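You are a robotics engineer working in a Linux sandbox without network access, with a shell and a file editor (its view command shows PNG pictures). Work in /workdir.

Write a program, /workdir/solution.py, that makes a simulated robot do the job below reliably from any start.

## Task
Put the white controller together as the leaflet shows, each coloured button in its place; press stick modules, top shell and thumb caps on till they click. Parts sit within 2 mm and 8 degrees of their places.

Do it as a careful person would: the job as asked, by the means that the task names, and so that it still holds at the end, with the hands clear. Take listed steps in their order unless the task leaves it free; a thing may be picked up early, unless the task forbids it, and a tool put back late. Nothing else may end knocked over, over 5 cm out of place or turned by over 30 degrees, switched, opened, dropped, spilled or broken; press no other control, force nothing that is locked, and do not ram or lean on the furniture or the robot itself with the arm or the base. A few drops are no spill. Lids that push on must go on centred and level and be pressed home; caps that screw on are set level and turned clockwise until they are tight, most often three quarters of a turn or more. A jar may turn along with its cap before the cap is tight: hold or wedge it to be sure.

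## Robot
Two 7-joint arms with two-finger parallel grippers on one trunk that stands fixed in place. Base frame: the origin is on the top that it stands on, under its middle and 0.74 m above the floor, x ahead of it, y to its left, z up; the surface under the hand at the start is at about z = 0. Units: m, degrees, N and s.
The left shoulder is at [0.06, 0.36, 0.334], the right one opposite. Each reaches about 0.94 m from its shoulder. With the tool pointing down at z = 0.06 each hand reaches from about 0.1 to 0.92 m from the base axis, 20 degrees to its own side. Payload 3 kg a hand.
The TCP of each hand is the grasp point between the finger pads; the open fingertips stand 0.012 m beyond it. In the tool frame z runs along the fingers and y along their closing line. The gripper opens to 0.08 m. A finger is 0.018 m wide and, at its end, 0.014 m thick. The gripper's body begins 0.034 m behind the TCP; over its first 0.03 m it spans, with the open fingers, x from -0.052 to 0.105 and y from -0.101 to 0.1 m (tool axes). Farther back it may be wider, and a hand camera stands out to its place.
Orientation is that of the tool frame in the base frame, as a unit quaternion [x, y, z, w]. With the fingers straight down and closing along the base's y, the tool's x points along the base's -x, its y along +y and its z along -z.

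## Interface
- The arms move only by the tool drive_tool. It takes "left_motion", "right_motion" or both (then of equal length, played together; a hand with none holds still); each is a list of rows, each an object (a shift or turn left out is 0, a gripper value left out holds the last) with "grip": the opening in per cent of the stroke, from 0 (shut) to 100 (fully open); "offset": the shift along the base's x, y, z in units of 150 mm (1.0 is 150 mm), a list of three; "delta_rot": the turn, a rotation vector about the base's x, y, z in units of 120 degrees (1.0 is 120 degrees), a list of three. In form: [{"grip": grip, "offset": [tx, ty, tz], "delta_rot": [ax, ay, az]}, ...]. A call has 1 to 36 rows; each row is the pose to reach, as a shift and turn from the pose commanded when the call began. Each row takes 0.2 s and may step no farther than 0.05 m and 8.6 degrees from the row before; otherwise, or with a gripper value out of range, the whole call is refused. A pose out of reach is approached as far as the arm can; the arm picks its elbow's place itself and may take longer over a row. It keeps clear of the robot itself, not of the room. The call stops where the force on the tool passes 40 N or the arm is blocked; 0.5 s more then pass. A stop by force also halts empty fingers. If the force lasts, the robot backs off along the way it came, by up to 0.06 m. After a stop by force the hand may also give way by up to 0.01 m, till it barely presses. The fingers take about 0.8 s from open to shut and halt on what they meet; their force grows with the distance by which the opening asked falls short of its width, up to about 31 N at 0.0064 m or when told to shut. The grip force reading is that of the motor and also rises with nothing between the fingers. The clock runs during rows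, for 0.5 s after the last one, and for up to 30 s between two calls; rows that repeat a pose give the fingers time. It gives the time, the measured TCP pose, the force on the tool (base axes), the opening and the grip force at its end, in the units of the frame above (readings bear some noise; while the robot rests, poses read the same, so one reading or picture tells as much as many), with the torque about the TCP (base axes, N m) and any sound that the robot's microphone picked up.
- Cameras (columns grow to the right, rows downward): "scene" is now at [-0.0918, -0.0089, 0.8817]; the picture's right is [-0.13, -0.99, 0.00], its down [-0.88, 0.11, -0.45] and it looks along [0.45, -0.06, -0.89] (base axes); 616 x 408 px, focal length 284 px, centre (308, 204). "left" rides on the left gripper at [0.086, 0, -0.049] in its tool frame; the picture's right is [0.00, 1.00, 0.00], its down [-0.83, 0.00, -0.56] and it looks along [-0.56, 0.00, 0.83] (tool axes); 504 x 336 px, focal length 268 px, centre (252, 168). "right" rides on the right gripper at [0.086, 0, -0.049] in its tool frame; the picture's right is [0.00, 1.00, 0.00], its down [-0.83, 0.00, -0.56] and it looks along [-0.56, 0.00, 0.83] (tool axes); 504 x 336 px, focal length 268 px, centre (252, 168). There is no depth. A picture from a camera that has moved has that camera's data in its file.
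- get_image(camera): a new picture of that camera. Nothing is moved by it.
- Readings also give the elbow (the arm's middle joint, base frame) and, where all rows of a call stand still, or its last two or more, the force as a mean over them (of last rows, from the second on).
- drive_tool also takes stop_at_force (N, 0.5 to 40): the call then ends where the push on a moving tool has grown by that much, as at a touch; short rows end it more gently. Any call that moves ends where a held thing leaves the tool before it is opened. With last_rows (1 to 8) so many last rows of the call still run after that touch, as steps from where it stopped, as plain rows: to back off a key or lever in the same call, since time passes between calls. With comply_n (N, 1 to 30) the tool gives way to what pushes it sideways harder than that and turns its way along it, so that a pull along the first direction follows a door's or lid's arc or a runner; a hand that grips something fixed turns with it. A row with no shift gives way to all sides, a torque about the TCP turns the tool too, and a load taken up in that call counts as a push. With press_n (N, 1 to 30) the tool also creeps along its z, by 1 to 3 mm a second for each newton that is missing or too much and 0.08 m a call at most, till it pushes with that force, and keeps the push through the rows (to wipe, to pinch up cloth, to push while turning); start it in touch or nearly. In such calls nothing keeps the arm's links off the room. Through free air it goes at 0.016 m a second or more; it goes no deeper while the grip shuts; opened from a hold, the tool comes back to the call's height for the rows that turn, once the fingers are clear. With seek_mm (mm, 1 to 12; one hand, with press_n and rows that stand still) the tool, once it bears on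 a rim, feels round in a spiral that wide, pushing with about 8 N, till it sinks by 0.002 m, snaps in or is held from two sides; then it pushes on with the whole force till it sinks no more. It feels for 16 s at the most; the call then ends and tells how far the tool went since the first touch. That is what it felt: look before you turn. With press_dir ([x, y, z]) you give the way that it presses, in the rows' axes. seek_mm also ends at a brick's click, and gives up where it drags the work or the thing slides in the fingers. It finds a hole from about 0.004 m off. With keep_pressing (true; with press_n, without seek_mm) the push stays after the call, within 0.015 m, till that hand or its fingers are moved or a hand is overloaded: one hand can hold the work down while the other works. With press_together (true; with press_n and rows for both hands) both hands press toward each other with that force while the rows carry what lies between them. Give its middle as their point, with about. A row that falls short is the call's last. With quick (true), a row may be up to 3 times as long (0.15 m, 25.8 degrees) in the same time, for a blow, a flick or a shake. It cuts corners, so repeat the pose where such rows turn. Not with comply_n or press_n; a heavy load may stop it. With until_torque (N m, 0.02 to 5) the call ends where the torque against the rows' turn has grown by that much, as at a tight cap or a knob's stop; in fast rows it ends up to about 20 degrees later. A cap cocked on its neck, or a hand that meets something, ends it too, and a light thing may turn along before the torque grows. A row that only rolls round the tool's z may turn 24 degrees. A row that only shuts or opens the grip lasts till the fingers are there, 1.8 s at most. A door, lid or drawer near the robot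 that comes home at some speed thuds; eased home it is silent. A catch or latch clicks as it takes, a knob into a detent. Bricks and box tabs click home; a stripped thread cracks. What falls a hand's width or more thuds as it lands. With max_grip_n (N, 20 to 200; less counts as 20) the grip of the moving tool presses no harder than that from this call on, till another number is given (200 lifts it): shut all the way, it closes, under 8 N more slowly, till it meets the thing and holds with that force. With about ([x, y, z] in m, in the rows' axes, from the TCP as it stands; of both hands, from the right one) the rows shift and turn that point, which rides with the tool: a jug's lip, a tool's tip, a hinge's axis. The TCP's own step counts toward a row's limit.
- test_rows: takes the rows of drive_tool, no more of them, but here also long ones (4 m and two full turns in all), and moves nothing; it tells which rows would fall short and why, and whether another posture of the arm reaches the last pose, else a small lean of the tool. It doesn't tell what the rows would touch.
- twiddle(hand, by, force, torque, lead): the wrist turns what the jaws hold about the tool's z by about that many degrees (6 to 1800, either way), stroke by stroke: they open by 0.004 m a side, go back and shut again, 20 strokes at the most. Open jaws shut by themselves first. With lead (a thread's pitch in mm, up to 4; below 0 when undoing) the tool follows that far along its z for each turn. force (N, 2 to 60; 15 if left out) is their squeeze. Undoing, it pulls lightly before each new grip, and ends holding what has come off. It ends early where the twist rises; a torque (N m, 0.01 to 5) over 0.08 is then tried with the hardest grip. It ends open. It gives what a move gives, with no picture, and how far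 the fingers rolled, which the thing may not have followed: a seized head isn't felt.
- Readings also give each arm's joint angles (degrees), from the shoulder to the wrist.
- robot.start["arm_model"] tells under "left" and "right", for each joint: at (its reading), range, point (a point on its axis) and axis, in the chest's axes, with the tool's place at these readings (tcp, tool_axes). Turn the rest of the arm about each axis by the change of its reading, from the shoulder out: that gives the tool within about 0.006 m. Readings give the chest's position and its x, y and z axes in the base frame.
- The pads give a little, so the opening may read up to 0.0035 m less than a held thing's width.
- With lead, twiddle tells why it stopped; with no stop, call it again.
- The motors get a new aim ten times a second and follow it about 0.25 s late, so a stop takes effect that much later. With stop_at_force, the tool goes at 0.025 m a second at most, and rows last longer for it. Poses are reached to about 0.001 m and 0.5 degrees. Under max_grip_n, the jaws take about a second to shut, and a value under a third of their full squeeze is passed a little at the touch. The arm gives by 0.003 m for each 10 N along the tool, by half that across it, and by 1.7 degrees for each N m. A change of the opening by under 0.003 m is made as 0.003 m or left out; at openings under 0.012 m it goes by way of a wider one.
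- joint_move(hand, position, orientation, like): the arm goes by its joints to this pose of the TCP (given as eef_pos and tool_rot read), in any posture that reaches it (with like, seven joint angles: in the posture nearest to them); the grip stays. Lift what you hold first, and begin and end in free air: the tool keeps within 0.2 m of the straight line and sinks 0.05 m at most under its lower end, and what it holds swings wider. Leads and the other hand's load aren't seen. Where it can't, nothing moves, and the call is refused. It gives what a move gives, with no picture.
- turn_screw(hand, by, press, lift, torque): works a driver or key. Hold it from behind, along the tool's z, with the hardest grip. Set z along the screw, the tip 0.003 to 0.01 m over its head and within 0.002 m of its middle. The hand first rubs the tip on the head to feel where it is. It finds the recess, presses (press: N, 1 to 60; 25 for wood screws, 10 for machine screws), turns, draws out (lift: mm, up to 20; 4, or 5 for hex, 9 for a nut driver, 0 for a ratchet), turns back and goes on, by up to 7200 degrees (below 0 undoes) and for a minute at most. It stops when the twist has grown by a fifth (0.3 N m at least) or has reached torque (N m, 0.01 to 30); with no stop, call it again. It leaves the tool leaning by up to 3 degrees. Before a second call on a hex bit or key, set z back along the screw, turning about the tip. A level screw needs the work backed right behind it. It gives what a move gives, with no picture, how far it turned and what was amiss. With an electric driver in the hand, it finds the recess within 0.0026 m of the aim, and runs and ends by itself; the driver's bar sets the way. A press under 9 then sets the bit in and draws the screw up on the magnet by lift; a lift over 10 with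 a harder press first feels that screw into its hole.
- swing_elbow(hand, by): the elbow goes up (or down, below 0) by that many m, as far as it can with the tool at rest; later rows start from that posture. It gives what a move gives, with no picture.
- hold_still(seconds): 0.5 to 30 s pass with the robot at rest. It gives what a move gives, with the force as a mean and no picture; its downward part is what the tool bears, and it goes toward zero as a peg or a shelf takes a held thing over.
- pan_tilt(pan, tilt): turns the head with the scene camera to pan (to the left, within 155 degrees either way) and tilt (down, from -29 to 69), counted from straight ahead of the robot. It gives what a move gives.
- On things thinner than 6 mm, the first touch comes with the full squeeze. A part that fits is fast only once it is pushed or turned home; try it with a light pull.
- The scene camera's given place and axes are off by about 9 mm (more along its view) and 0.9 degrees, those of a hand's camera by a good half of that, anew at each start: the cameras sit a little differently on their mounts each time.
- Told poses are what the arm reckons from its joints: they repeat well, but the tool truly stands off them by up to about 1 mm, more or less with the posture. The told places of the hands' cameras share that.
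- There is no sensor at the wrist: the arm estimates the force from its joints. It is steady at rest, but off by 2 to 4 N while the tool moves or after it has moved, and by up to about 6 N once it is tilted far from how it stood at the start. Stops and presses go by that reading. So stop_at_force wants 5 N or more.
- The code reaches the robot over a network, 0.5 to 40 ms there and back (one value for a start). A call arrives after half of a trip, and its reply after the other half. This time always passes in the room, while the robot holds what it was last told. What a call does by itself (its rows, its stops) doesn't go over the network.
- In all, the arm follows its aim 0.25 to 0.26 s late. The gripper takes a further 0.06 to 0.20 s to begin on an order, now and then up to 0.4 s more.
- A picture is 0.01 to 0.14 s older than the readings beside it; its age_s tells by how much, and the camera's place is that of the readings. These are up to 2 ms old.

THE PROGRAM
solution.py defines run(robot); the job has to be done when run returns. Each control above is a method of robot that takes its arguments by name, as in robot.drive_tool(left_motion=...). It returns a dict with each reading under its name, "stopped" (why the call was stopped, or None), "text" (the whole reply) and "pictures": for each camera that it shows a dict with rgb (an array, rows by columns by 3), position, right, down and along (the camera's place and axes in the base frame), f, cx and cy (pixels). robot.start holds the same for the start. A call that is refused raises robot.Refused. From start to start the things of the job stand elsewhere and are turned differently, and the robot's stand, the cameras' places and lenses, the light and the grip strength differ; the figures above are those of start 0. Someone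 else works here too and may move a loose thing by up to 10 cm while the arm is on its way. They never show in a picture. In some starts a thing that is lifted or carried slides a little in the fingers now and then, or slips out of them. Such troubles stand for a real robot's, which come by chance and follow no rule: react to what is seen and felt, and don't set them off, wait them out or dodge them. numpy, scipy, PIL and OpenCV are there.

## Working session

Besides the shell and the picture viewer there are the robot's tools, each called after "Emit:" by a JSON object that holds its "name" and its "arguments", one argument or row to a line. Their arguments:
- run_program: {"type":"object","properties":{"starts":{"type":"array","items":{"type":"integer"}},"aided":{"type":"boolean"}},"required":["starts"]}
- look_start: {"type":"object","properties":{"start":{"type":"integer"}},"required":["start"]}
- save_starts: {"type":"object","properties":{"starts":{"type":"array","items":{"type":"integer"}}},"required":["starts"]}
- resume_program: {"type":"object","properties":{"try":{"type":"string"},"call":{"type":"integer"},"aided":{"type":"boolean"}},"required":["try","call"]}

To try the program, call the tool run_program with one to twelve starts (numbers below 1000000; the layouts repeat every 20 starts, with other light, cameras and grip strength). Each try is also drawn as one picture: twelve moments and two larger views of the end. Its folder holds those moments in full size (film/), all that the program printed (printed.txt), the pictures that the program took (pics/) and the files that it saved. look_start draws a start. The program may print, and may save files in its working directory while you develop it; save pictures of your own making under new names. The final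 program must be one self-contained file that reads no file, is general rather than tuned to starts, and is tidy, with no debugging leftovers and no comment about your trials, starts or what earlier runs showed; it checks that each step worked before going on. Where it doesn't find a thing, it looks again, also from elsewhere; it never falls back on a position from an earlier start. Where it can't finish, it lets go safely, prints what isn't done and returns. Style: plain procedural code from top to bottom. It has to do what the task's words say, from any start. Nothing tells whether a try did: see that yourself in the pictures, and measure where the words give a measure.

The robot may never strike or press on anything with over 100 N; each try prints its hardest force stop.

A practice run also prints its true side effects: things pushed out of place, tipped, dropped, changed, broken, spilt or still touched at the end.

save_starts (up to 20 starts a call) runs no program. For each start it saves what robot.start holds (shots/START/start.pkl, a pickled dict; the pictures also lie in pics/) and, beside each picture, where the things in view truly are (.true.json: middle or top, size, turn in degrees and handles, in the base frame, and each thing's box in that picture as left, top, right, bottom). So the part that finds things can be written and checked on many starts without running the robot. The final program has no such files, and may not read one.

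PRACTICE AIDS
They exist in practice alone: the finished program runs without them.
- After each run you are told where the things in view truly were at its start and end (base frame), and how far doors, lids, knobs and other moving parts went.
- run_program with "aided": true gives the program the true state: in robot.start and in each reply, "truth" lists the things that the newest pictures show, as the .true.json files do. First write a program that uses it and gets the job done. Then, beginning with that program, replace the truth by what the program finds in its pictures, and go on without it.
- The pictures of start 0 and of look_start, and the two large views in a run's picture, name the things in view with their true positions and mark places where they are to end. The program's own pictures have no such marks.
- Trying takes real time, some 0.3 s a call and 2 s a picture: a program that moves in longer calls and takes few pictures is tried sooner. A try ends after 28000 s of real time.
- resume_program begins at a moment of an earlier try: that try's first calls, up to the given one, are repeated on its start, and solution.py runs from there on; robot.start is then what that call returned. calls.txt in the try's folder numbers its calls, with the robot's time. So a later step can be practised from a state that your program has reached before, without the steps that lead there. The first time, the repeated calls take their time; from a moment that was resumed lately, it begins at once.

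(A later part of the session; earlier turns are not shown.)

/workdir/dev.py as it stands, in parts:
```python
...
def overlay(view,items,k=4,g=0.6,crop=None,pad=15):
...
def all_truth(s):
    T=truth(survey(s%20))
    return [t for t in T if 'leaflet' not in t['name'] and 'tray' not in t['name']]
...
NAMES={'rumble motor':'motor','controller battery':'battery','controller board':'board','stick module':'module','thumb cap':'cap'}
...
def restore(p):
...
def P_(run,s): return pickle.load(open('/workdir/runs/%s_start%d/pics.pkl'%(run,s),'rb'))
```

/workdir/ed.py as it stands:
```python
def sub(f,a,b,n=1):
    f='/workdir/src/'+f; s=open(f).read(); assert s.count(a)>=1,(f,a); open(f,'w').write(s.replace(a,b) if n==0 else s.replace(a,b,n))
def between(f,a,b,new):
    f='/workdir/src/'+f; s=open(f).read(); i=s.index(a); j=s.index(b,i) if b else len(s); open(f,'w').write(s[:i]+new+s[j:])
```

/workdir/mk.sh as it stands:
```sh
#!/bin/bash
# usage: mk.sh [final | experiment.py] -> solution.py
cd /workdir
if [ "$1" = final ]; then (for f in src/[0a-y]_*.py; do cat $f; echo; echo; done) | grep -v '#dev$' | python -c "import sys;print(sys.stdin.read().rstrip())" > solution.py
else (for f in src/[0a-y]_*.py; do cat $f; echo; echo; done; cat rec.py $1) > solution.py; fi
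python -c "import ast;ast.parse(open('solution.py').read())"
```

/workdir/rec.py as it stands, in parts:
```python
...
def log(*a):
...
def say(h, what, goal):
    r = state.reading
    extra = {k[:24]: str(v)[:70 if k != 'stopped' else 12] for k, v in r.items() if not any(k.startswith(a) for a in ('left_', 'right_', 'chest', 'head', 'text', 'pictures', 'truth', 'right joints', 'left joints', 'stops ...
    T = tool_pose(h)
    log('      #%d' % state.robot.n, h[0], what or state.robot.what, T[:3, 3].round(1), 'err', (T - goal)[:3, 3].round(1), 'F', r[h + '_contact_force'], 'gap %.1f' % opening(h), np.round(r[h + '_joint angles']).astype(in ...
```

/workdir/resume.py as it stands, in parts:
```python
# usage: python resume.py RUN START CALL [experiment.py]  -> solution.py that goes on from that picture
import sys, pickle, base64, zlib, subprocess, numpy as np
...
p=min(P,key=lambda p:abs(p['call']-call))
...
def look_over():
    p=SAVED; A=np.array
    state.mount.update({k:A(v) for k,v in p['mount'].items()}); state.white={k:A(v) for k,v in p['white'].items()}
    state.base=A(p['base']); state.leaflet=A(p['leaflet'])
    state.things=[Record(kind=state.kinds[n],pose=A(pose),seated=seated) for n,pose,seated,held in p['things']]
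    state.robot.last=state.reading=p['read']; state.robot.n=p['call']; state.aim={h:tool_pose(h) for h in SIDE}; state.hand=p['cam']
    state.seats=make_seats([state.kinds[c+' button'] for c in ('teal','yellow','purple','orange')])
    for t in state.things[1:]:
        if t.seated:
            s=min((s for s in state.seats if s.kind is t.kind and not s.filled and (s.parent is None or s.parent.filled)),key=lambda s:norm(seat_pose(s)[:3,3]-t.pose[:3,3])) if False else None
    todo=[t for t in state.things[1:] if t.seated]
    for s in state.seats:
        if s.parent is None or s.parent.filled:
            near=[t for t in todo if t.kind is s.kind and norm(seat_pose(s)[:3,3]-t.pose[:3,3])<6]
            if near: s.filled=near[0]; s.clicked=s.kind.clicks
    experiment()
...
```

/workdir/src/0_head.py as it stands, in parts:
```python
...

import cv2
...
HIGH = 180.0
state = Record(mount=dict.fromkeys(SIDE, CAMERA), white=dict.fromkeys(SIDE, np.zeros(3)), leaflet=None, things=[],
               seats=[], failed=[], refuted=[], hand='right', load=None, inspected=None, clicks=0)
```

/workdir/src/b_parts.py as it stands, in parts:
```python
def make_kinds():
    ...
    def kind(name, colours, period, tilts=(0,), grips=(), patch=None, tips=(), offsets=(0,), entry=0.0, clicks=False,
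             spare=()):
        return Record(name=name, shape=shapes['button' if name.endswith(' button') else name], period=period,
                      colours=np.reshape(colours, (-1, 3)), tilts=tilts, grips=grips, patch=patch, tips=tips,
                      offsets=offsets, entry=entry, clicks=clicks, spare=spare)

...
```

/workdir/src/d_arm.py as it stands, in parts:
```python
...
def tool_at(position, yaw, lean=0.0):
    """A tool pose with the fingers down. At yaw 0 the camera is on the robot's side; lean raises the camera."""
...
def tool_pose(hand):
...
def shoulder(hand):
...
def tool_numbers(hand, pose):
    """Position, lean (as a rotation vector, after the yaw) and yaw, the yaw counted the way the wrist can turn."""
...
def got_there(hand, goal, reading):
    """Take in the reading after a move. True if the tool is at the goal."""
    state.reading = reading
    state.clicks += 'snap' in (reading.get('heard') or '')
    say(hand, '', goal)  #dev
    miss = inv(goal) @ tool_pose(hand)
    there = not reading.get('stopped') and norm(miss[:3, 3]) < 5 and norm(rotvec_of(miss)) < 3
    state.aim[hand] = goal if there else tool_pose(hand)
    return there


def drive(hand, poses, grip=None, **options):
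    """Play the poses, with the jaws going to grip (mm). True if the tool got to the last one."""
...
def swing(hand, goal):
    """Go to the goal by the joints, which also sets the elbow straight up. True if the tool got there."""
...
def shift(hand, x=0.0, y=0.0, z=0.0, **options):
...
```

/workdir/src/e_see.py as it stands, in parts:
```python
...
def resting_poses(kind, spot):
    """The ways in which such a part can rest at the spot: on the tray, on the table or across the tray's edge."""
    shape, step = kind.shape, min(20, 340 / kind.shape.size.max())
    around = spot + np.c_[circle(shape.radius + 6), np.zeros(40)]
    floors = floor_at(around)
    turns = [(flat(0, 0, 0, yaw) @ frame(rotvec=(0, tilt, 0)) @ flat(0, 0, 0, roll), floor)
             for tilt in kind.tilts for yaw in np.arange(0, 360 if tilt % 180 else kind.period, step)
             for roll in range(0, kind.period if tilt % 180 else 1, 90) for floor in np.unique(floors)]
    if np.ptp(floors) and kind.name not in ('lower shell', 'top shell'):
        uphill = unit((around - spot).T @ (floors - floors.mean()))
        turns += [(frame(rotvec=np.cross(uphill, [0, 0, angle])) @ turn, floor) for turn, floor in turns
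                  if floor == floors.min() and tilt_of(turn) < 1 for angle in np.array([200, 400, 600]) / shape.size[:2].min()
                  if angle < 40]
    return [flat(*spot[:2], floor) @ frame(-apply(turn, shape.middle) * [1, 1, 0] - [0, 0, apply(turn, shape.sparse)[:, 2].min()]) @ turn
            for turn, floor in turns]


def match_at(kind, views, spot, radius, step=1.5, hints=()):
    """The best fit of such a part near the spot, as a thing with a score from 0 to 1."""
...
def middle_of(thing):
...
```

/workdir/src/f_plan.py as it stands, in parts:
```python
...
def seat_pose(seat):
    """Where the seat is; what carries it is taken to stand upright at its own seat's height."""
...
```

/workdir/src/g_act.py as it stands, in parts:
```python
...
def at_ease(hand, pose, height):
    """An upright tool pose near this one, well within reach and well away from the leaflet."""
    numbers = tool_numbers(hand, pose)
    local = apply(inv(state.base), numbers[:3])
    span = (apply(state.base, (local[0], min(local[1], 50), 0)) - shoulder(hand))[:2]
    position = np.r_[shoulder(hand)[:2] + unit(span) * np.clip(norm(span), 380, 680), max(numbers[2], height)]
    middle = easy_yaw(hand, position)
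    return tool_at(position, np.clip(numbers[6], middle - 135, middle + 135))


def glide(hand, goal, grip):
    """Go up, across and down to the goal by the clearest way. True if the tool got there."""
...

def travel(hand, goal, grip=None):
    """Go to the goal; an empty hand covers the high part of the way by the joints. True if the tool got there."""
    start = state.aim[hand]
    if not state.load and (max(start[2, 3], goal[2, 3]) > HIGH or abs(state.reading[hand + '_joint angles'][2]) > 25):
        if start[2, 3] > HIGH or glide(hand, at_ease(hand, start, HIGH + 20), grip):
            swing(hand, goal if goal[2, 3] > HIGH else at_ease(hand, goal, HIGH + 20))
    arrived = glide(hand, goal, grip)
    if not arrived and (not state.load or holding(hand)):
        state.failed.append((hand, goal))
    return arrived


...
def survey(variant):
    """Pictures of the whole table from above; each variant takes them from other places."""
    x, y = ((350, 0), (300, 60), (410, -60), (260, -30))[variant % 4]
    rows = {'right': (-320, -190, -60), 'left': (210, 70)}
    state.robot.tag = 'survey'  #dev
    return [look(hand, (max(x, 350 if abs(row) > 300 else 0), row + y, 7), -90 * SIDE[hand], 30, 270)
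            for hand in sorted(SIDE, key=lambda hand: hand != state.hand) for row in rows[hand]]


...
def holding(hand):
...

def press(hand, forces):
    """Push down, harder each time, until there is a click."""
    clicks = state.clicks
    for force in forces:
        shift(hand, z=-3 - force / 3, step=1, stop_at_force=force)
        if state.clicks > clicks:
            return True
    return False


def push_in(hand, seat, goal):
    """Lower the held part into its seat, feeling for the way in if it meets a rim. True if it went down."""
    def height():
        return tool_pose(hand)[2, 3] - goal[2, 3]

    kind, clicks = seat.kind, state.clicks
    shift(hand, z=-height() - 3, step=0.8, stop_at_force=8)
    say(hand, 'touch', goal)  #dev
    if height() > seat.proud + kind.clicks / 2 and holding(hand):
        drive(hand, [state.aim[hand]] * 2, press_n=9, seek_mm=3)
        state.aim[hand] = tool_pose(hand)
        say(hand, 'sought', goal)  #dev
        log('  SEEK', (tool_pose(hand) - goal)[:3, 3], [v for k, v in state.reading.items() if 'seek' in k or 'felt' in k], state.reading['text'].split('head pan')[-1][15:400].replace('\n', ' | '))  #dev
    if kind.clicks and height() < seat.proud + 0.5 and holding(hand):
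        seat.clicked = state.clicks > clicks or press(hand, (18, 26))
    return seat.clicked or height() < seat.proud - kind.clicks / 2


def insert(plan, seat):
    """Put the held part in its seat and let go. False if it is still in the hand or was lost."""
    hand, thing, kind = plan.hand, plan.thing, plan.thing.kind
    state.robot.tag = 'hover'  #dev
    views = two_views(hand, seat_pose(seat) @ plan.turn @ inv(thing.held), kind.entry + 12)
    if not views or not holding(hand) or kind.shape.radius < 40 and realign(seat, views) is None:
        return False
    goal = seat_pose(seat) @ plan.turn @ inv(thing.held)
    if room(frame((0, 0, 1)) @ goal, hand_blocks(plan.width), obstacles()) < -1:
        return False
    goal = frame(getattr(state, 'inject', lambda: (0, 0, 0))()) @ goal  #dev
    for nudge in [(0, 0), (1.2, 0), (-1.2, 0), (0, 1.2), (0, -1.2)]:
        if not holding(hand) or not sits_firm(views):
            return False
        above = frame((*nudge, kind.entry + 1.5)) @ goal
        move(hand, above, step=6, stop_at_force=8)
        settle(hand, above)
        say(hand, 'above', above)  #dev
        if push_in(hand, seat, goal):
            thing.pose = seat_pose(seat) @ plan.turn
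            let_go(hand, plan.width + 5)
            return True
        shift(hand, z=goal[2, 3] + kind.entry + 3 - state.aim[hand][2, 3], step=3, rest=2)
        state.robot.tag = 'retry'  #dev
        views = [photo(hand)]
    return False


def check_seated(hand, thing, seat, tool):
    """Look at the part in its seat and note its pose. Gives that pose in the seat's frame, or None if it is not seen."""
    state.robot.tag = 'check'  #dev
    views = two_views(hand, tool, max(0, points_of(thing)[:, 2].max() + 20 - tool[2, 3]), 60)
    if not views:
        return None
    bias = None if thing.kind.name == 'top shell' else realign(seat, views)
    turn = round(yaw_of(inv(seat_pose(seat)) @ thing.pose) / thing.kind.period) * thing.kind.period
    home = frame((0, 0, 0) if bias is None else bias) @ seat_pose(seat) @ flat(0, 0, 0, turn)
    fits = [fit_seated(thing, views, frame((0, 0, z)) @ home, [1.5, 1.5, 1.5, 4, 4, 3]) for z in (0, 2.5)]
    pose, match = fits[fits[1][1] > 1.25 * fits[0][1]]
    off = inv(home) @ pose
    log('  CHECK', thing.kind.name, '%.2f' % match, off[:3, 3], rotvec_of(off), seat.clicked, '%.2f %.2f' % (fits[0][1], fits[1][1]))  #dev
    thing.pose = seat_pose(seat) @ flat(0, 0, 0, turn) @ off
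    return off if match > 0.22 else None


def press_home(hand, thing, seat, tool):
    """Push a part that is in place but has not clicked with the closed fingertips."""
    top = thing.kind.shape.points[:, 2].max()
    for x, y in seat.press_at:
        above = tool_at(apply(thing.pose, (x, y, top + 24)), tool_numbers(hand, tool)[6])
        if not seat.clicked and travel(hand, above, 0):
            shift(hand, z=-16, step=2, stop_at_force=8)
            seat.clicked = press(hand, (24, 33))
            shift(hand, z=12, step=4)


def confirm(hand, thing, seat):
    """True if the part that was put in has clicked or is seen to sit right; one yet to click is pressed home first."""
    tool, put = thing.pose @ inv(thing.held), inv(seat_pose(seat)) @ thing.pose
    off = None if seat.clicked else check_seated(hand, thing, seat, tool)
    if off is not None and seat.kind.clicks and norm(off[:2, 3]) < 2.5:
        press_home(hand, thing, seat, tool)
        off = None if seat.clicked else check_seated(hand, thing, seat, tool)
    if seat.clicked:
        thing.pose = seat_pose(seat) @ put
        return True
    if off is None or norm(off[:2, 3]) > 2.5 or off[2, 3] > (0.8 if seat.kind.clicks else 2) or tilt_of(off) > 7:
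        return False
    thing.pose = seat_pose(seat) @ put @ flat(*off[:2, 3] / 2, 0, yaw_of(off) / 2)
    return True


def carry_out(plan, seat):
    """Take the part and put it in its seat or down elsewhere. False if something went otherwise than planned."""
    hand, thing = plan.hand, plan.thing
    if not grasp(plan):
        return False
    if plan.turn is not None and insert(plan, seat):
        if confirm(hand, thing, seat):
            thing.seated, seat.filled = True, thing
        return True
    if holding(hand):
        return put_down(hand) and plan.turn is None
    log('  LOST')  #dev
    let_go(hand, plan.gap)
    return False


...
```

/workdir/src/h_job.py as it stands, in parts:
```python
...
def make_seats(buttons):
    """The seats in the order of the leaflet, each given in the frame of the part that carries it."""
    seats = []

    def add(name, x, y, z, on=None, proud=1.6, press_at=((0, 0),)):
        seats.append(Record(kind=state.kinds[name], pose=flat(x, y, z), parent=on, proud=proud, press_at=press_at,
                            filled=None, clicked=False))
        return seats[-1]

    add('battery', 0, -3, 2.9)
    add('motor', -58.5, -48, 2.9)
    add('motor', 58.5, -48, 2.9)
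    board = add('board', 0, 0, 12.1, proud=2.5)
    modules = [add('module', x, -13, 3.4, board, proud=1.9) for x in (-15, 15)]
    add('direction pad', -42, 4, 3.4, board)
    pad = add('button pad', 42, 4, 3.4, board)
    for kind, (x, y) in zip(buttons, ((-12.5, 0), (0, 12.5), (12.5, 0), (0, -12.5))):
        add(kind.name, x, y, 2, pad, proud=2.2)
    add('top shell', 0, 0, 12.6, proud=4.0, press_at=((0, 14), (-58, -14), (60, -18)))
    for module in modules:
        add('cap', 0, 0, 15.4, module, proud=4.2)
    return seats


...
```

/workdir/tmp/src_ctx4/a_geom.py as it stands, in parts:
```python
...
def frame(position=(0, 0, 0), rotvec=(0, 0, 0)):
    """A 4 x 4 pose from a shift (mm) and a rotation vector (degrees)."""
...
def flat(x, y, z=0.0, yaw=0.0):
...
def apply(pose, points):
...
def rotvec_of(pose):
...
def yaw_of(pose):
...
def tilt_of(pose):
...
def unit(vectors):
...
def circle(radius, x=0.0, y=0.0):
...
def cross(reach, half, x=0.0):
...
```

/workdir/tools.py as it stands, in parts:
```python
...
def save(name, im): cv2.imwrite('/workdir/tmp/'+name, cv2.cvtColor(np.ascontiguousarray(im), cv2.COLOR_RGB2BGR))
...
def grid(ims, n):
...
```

```bash
cd /workdir; cp -r src tmp/src_ctx5; cat ed.py; cat > tmp/e1.py <<'E'
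from ed import *
# kinds: which parts may feel for their seat
sub('b_parts.py', """    may be when it is put in; entry: the height from which it engages.\"\"\"""",
 """    may be when it is put in; entry: the height from which it engages; seeks: whether it may be rubbed on its seat's
    rim to find the way in.\"\"\"""")
sub('b_parts.py', "offsets=offsets, entry=entry, clicks=clicks, spare=spare)", "offsets=offsets, entry=entry, clicks=clicks, spare=spare,\n                      seeks=name not in ('top shell', 'cap') and not name.endswith(' button'))")
sub('0_head.py', "inspected=None, clicks=0)", "inspected=None, clicked=False)")
sub('d_arm.py', "state.clicks += 'snap' in (reading.get('heard') or '')", "state.clicked |= 'snap' in (reading.get('heard') or '')")
between('g_act.py', 'def press(hand, forces):', 'def insert(plan, seat):', '''def press(hand, forces):
    """Push down, harder each time, until there is a click."""
    for force in forces:
        if not state.clicked:
            shift(hand, z=-3 - force / 3, step=1, stop_at_force=force)


def push_in(hand, seat, goal):
    """Lower the held part into its seat, feeling for the way in if it meets a rim. True if it went down."""
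    def height():
        return tool_pose(hand)[2, 3] - goal[2, 3]

    kind = seat.kind
    shift(hand, z=-height() - 3, step=0.8, stop_at_force=8)
    say(hand, 'touch', goal)  #dev
    if kind.seeks and height() > seat.proud + kind.clicks / 2 and holding(hand):
        drive(hand, [state.aim[hand]] * 2, press_n=9, seek_mm=3)
        state.aim[hand] = tool_pose(hand)
        log('  SEEK', (tool_pose(hand) - goal)[:3, 3])  #dev
        if norm((tool_pose(hand) - goal)[:2, 3]) > 3.2:
            return False
    if kind.clicks and height() < seat.proud + 0.5 and holding(hand):
        press(hand, (18, 26))
    return kind.clicks and state.clicked or height() < seat.proud - kind.clicks / 2


''')
sub('g_act.py', """    for nudge in [(0, 0), (1.2, 0), (-1.2, 0), (0, 1.2), (0, -1.2)]:
""", """    state.clicked = False
    for nudge in [(0, 0)] * 2 + list(circle(1.3)[[0, 20, 7, 27, 13, 33]]):
""")
between('g_act.py', 'def press_home(hand', 'def carry_out(', '''def press_home(hand, thing, seat, tool):
    """Push a part that is in place but has not clicked with the closed fingertips."""
    top = thing.kind.shape.points[:, 2].max()
    for x, y in seat.press_at:
        above = tool_at(apply(thing.pose, (x, y, top + 24)), tool_numbers(hand, tool)[6])
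        if not state.clicked and travel(hand, above, 0):
            shift(hand, z=-16, step=2, stop_at_force=8)
            press(hand, (24, 33))
            shift(hand, z=12, step=4)


def confirm(hand, thing, seat):
    """True if the part that was put in has clicked or is seen to sit right; one yet to click is pressed home first."""
    tool, put, clicks = thing.pose @ inv(thing.held), inv(seat_pose(seat)) @ thing.pose, seat.kind.clicks
    off = None if clicks and state.clicked else check_seated(hand, thing, seat, tool)
    if off is not None and clicks and norm(off[:2, 3]) < 2.5:
        press_home(hand, thing, seat, tool)
        off = None if state.clicked else check_seated(hand, thing, seat, tool)
    if clicks and state.clicked:
        thing.pose = seat_pose(seat) @ put
        return True
    if off is None or norm(off[:2, 3]) > 2.5 or off[2, 3] > (0.8 if clicks else 2) or tilt_of(off) > 7:
        return False
    thing.pose = seat_pose(seat) @ put @ flat(*off[:2, 3] / 2, 0, yaw_of(off) / 2)
    return True


''')
sub('g_act.py', "rotvec_of(off), seat.clicked,", "rotvec_of(off), state.clicked,")
sub('h_job.py', """proud=proud, press_at=press_at,
                            filled=None, clicked=False))""", """proud=proud, press_at=press_at,
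                            filled=None))""")
sub('h_job.py', "add('top shell', 0, 0, 12.6, proud=4.0,", "add('top shell', 0, 0, 13.3, proud=3.3,")
sub('g_act.py', """    position = np.r_[shoulder(hand)[:2] + unit(span) * np.clip(norm(span), 380, 680), max(numbers[2], height)]
""", """    height = max(numbers[2], height)
    position = np.r_[shoulder(hand)[:2] + unit(span) * np.clip(norm(span), 380 + 1.3 * (height - 130), 680), height]
""")
between('g_act.py', 'def travel(hand', '    arrived = glide', '''def travel(hand, goal, grip=None):
    """Go to the goal. An empty hand first sets its elbow up again if that has strayed, and covers the high part of the
    way by the joints. True if the tool got there."""
    strayed = abs(state.reading[hand + '_joint angles'][2]) > 22
    if not state.load and strayed and state.aim[hand][2, 3] < HIGH and glide(hand, at_ease(hand, state.aim[hand], 130), grip):
        swing(hand, state.aim[hand])
    start = state.aim[hand]
    if not state.load and max(start[2, 3], goal[2, 3]) > HIGH:
        if start[2, 3] > HIGH or glide(hand, at_ease(hand, start, HIGH + 20), grip):
            swing(hand, goal if goal[2, 3] > HIGH else at_ease(hand, goal, HIGH + 20))
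''')
sub('g_act.py', "(410, -60), (260, -30))", "(410, -60), (290, -30))")
sub('e_see.py', "np.array([200, 400, 600])", "np.array([200, 400, 600, 800])")
E
python tmp/e1.py 2>&1 | tail; PYTHONPATH=. python tmp/e1.py 2>&1 | tail -3; grep -n "clicks\b" src/*.py | cut -c1-150
```

```text
def sub(f,a,b,n=1):
    f='/workdir/src/'+f; s=open(f).read(); assert s.count(a)>=1,(f,a); open(f,'w').write(s.replace(a,b) if n==0 else s.replace(a,b,n))
def between(f,a,b,new):
    f='/workdir/src/'+f; s=open(f).read(); i=s.index(a); j=s.index(b,i) if b else len(s); open(f,'w').write(s[:i]+new+s[j:])
    f='/workdir/src/'+f; s=open(f).read(); assert s.count(a)>=1,(f,a); open(f,'w').write(s.replace(a,b) if n==0 else s.replace(a,b,n))
                                                  ^^^^^^^^^^^^^
AssertionError: ('/workdir/src/b_parts.py', '    may be when it is put in; entry: the height from which it engages."""')
src/b_parts.py:7:    def kind(name, colours, period, tilts=(0,), grips=(), patch=None, tips=(), offsets=(0,), entry=0.0, clicks=False,
src/b_parts.py:11:                      offsets=offsets, entry=entry, clicks=clicks, spare=spare,
src/g_act.py:301:    if kind.seeks and height() > seat.proud + kind.clicks / 2 and holding(hand):
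src/g_act.py:307:    if kind.clicks and height() < seat.proud + 0.5 and holding(hand):
src/g_act.py:309:    return kind.clicks and state.clicked or height() < seat.proud - kind.clicks / 2
src/g_act.py:371:    tool, put, clicks = thing.pose @ inv(thing.held), inv(seat_pose(seat)) @ thing.pose, seat.kind.clicks
src/g_act.py:372:    off = None if clicks and state.clicked else check_seated(hand, thing, seat, tool)
src/g_act.py:373:    if off is not None and clicks and norm(off[:2, 3]) < 2.5:
src/g_act.py:376:    if clicks and state.clicked:
src/g_act.py:379:    if off is None or norm(off[:2, 3]) > 2.5 or off[2, 3] > (0.8 if clicks else 2) or tilt_of(off) > 7:
```

```bash
cd /workdir; python - <<'E'
s=open('rec.py').read()
s=s.replace("""    T = tool_pose(h)
""","""    for k in [k for k in extra if k.startswith('hardest')]:
        if getattr(state, 'hardest', None) == extra[k]: del extra[k]
        else: state.hardest = extra[k]; log('  HARDEST', extra[k])
    extra = {k: v for k, v in extra.items() if not k.startswith('stopped in')}
    T = tool_pose(h)
""")
open('rec.py','w').write(s)
s=open('resume.py').read()
s=s.replace("; s.clicked=s.kind.clicks","")
open('resume.py','w').write(s)
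E
cat t1.py; cat > t19.py <<'E'
from dev import *
import sys
run,s,call=sys.argv[1],int(sys.argv[2]),int(sys.argv[3])
P=P_(run,s); k=[i for i,p in enumerate(P) if p['call']==call][0]
V=[restore(P[k-1]),restore(P[k])]
name=sys.argv[4]
T=[t for t in P[k]['truth'] if NAMES.get(t['name'],t['name'])==name] if P[k]['truth'] else []
print(T)
th=min([t for t in state.things if t.kind.name==name and not t.seated],key=lambda t:norm(middle_of(t)-tool_pose(P[k]['cam'])[:3,3]))
print(middle_of(th),tilt_of(th.pose))
t0=time.time(); seen=match_at(th.kind,V,middle_of(th),12,1.0,[th.pose]); print(time.time()-t0)
for t in state.tries[1:]: print(middle_of(t),'tilt %.0f score %.2f'%(tilt_of(t.pose),t.score))
save(grid([overlay(v,[(th.kind.shape,t.pose)],k=3,crop=130) for t in sorted(state.tries[1:],key=lambda t:-t.score)[:3] for v in V],2),'v.png')
E
python t19.py 019 7 248 'direction pad'
```

```text
from dev import *
import sys, itertools
for s in map(int,sys.argv[1:]) if sys.argv[1:] else STARTS:
    P,V=prepared(s); t0=time.time()
    state.leaflet,m=find_leaflet([mkview(p) for p in P if p['name']=='leaflet'])
    known=[Record(kind=KINDS['lower shell'],pose=state.base)]
    T=all_truth(s); found=find_parts(V,ALL,known)
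    rest=sorted([c for c in state.candidates if not any(overlap(c,f) for f in found)],key=lambda c:-c.score)[:3]
    print(s,'%.0f s'%(time.time()-t0),len(state.candidates),judge(found,T),'| spare',[(c.kind.name,round(float(c.score),2),*middle_of(c)[:2].round().astype(int).tolist()) for c in rest],flush=True)
[]
[ 306.76 -256.04    8.16] 0.0
0.2403271198272705
[ 304.8  -248.22    8.16] tilt 180 score 0.20
[ 305.94 -251.74    8.16] tilt 0 score 0.30
[ 300.83 -252.75   10.15] tilt 92 score 0.26
[ 304.61 -245.33   16.28] tilt 180 score 0.19
[ 307.77 -255.42   11.  ] tilt 88 score 0.32Traceback (most recent call last):
  File "/workdir/t19.py", line 13, in <module>
    save(grid([overlay(v,[(th.kind.shape,t.pose)],k=3,crop=130) for t in sorted(state.tries[1:],key=lambda t:-t.score)[:3] for v in V],2),'v.png')
    ~~~~^^^^^^^^^^^^^^^^^^^^^^^^^^^^^^^^^^^^^^^^^^^^^^^^^^^^^^^^^^^^^^^^^^^^^^^^^^^^^^^^^^^^^^^^^^^^^^^^^^^^^^^^^^^^^^^^^^^^^^^^^^^^^^^^^^^^^^^^^^
  File "/workdir/tools.py", line 4, in save
    def save(name, im): cv2.imwrite('/workdir/tmp/'+name, cv2.cvtColor(np.ascontiguousarray(im), cv2.COLOR_RGB2BGR))
                                    ~~~~~~~~~~~~~~~^~~~~
numpy._core._exceptions._UFuncNoLoopError: ufunc 'add' did not contain a loop with signature matching types (dtype('<U13'), dtype('uint8')) -> None
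```

```bash
cd /workdir; cat tools.py | head -20; sed -i "s/^save(grid(\(.*\),2),'v.png')/save('v.png',grid(\1,2))/" t19.py; python t19.py 019 7 248 'direction pad' >/dev/null; python -c "
from dev import *
print([t for t in all_truth(7) if 'direction' in t['name']])
for s in range(20): print(s,[(t['name'],t['tilt'],np.round(1000*np.array(t['centre'])).astype(int).tolist()) for t in all_truth(s) if 3<t['tilt']<80 ])"
```

```text
import pickle, cv2, numpy as np, glob, json
def load(run): 
    return pickle.load(open(glob.glob(f'/workdir/runs/{run}*/pics.pkl')[0],'rb'))
def save(name, im): cv2.imwrite('/workdir/tmp/'+name, cv2.cvtColor(np.ascontiguousarray(im), cv2.COLOR_RGB2BGR))
def up(im,k): return cv2.resize(im,None,fx=k,fy=k,interpolation=cv2.INTER_CUBIC)
def grid(ims, n):
    h=max(i.shape[0] for i in ims); w=max(i.shape[1] for i in ims)
    ims=[np.pad(i,((0,h-i.shape[0]),(0,w-i.shape[1]),(0,0))) for i in ims]
    while len(ims)%n: ims.append(np.zeros_like(ims[0]))
    return np.vstack([np.hstack(ims[i:i+n]) for i in range(0,len(ims),n)])
def survey(s):
    return pickle.load(open(glob.glob(f'/workdir/runs/00[45]_start{s}/pics.pkl')[0],'rb'))
def truth(P):
    T=[]
    for p in P:
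        for t in p['truth'] or []:
            if 'size' in t and t['centre'][0]<0.8 and not any(u['name']==t['name'] and np.linalg.norm(np.subtract(u['centre'],t['centre']))<0.004 for u in T): T.append(t)
    return T
from scipy.spatial.transform import Rotation as Rot
def campose(p, cal=None):
[{'name': 'direction pad', 'centre': [0.308, -0.251, 0.013], 'size': [0.024, 0.024, 0.018], 'yaw': 114.0, 'tilt': 30, 'foot_top_z': [-0.001, 0.027]}]
0 [('button pad', 16, [482, -224, 9])]
1 []
2 [('button pad', 15, [487, -226, 7])]
3 [('button pad', 16, [281, -248, 8])]
4 [('direction pad', 25, [485, -192, 13])]
5 []
6 []
7 [('direction pad', 30, [308, -251, 13])]
8 []
9 []
10 []
11 []
12 []
13 []
14 []
15 []
16 [('button pad', 19, [477, -196, 10])]
17 []
18 [('direction pad', 28, [276, -244, 15])]
19 []
```

View /workdir/tmp/v.png

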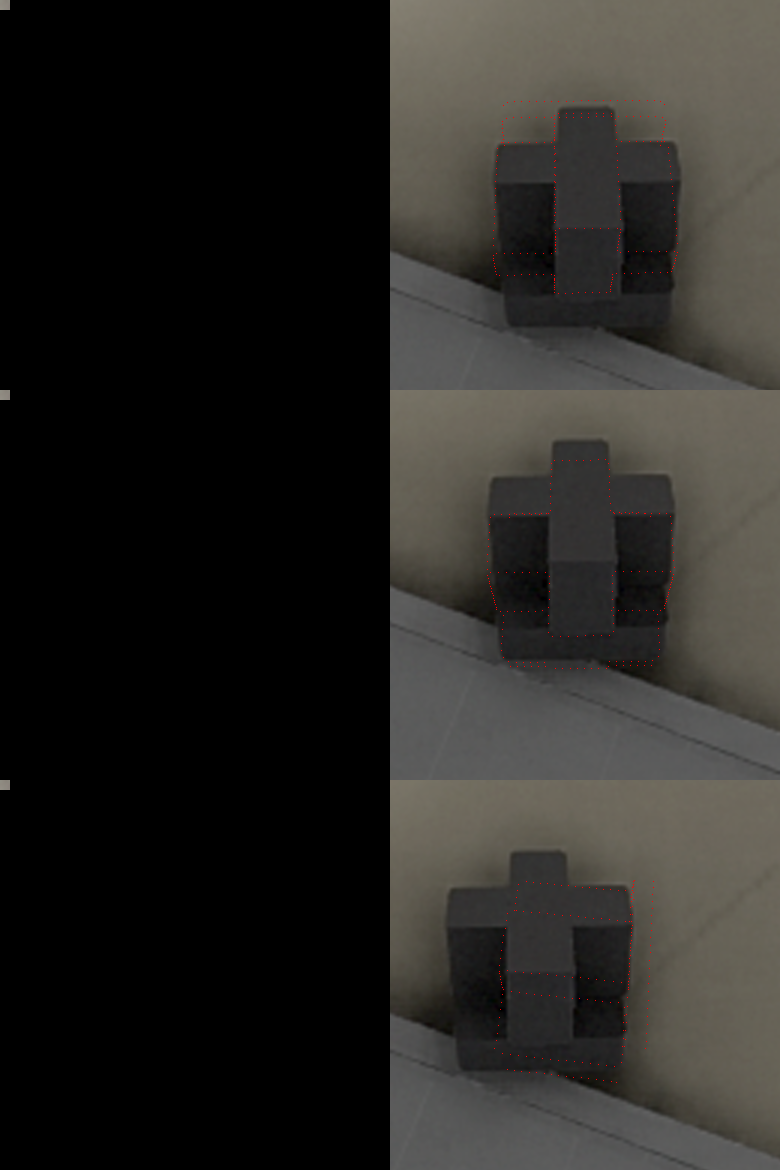

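```bash
cd /workdir; cat > tmp/e2.py <<'E'
from ed import *
between('e_see.py', "        turns += [(frame(rotvec=np.cross(uphill", "    return [flat(*spot[:2], floor)", """        level = [turn for turn, floor in turns if floor == floors.min() and tilt_of(turn) < 1]
        for turn, angle in product(level, np.array([200, 400, 600, 800]) / shape.size[:2].min()):
            side = max(np.r_[turn[:3, :2].T, -turn[:3, :2].T], key=uphill.dot)
            turns += [(frame(rotvec=np.cross(rising, [0, 0, angle])) @ turn, floors.min())
                      for rising in (uphill, side) if angle < 40]
""")
E
python tmp/e2.py; python - <<'E'
from dev import *
P=P_('019',7); print([(p['call'],p['name']) for p in P if 240<p['call']<275])
E
python t19.py 019 7 250 'direction pad'
```

```text
[(241, 'survey'), (244, 'survey'), (248, 'pick'), (250, 'pick'), (252, 'survey'), (255, 'survey'), (258, 'survey'), (260, 'survey'), (262, 'survey'), (266, 'pick'), (268, 'pick'), (271, 'survey'), (273, 'survey')]
[]
[ 306.76 -256.04    8.16] 0.0
0.5440261363983154
[ 307.81 -256.63    8.16] tilt 0 score 0.27
[ 306.29 -252.98   12.44] tilt 25 score 0.52
[ 300.67 -253.12    9.09] tilt 94 score 0.30
[ 305.42 -249.65   11.44] tilt 90 score 0.34
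[ 304.75 -248.25    7.97] tilt 180 score 0.16
```

View /workdir/tmp/v.png

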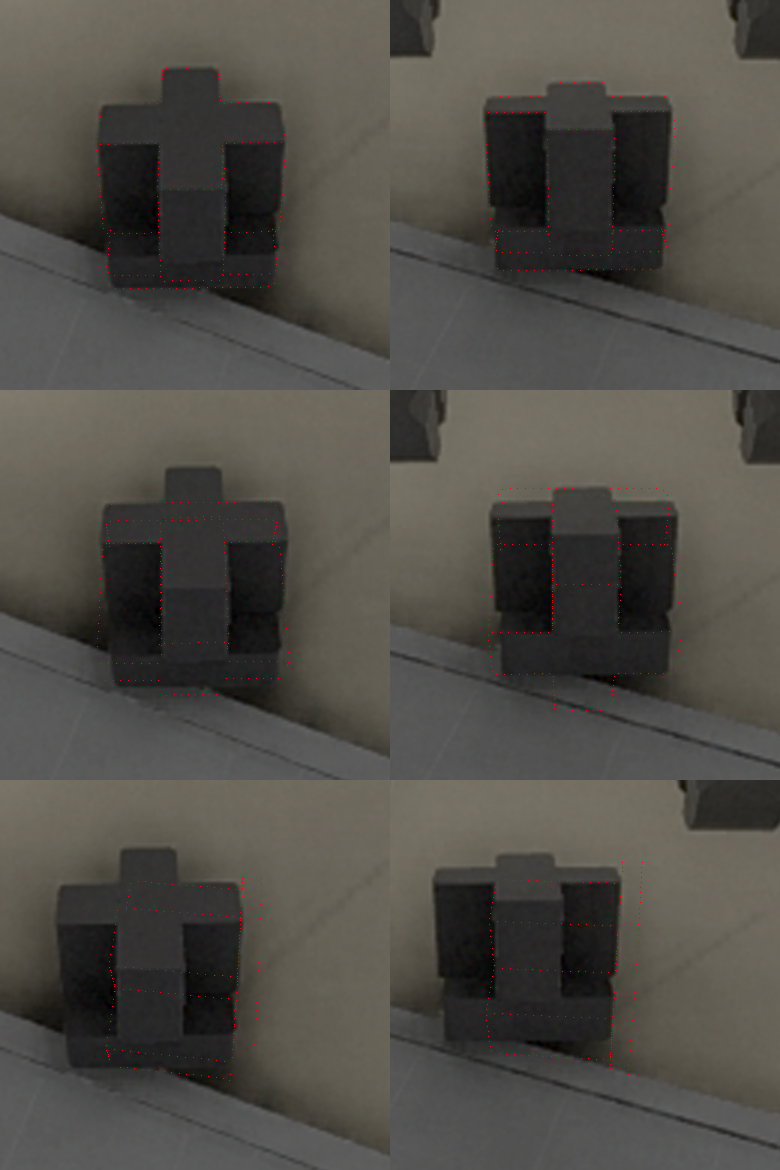

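```bash
cd /workdir; nproc; (for s in "20 21 22" "23 24 26" "27 35" "36 38"; do python t1.py $s > tmp/t1_${s// /_}.txt 2>&1 & done; wait); cat tmp/t1_2*.txt tmp/t1_3*.txt | cut -c1-420; ./mk.sh
```

```text
2
20 56 s 61  FALSE module 0.51 [ 294. -130.   13.]; motor 0.45; module 0.44; MISSED stick module [ 300. -138.   15.] t90; | spare [('module', 0.3, 308, 52), ('module', 0.29, 472, 37), ('module', 0.28, 233, -230)]
21 64 s 77  cap 0.48; motor 0.47; motor 0.45; module 0.43; | spare [('cap', 0.3, 288, -34), ('motor', 0.26, 102, -447), ('module', 0.26, 236, -321)]
22 15 s 15  | spare []
23 25 s 15  | spare []
24 48 s 27  | spare [('motor', 0.19, 496, -115), ('motor', 0.16, 583, -260), ('motor', 0.15, 549, -226)]
26 36 s 38  module 0.48; | spare [('module', 0.3, 227, -211), ('module', 0.3, 224, -188), ('module', 0.29, 310, 14)]
27 61 s 39  motor 0.48; | spare [('motor', 0.27, 538, -228), ('motor', 0.26, 230, -189), ('motor', 0.24, 486, -61)]
35 46 s 37  motor 0.47; | spare [('motor', 0.23, 597, -198), ('motor', 0.23, 425, -317), ('motor', 0.2, 359, 249)]
36 69 s 82  button pad 0.47; module 0.49; motor 0.45; module 0.45; | spare [('module', 0.31, 231, -226), ('module', 0.31, 232, -189), ('button pad', 0.25, 225, -193)]
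38 49 s 62  motor 0.47; module 0.48; | spare [('module', 0.3, 335, 290), ('module', 0.3, 185, -220), ('module', 0.24, 282, -268)]
```

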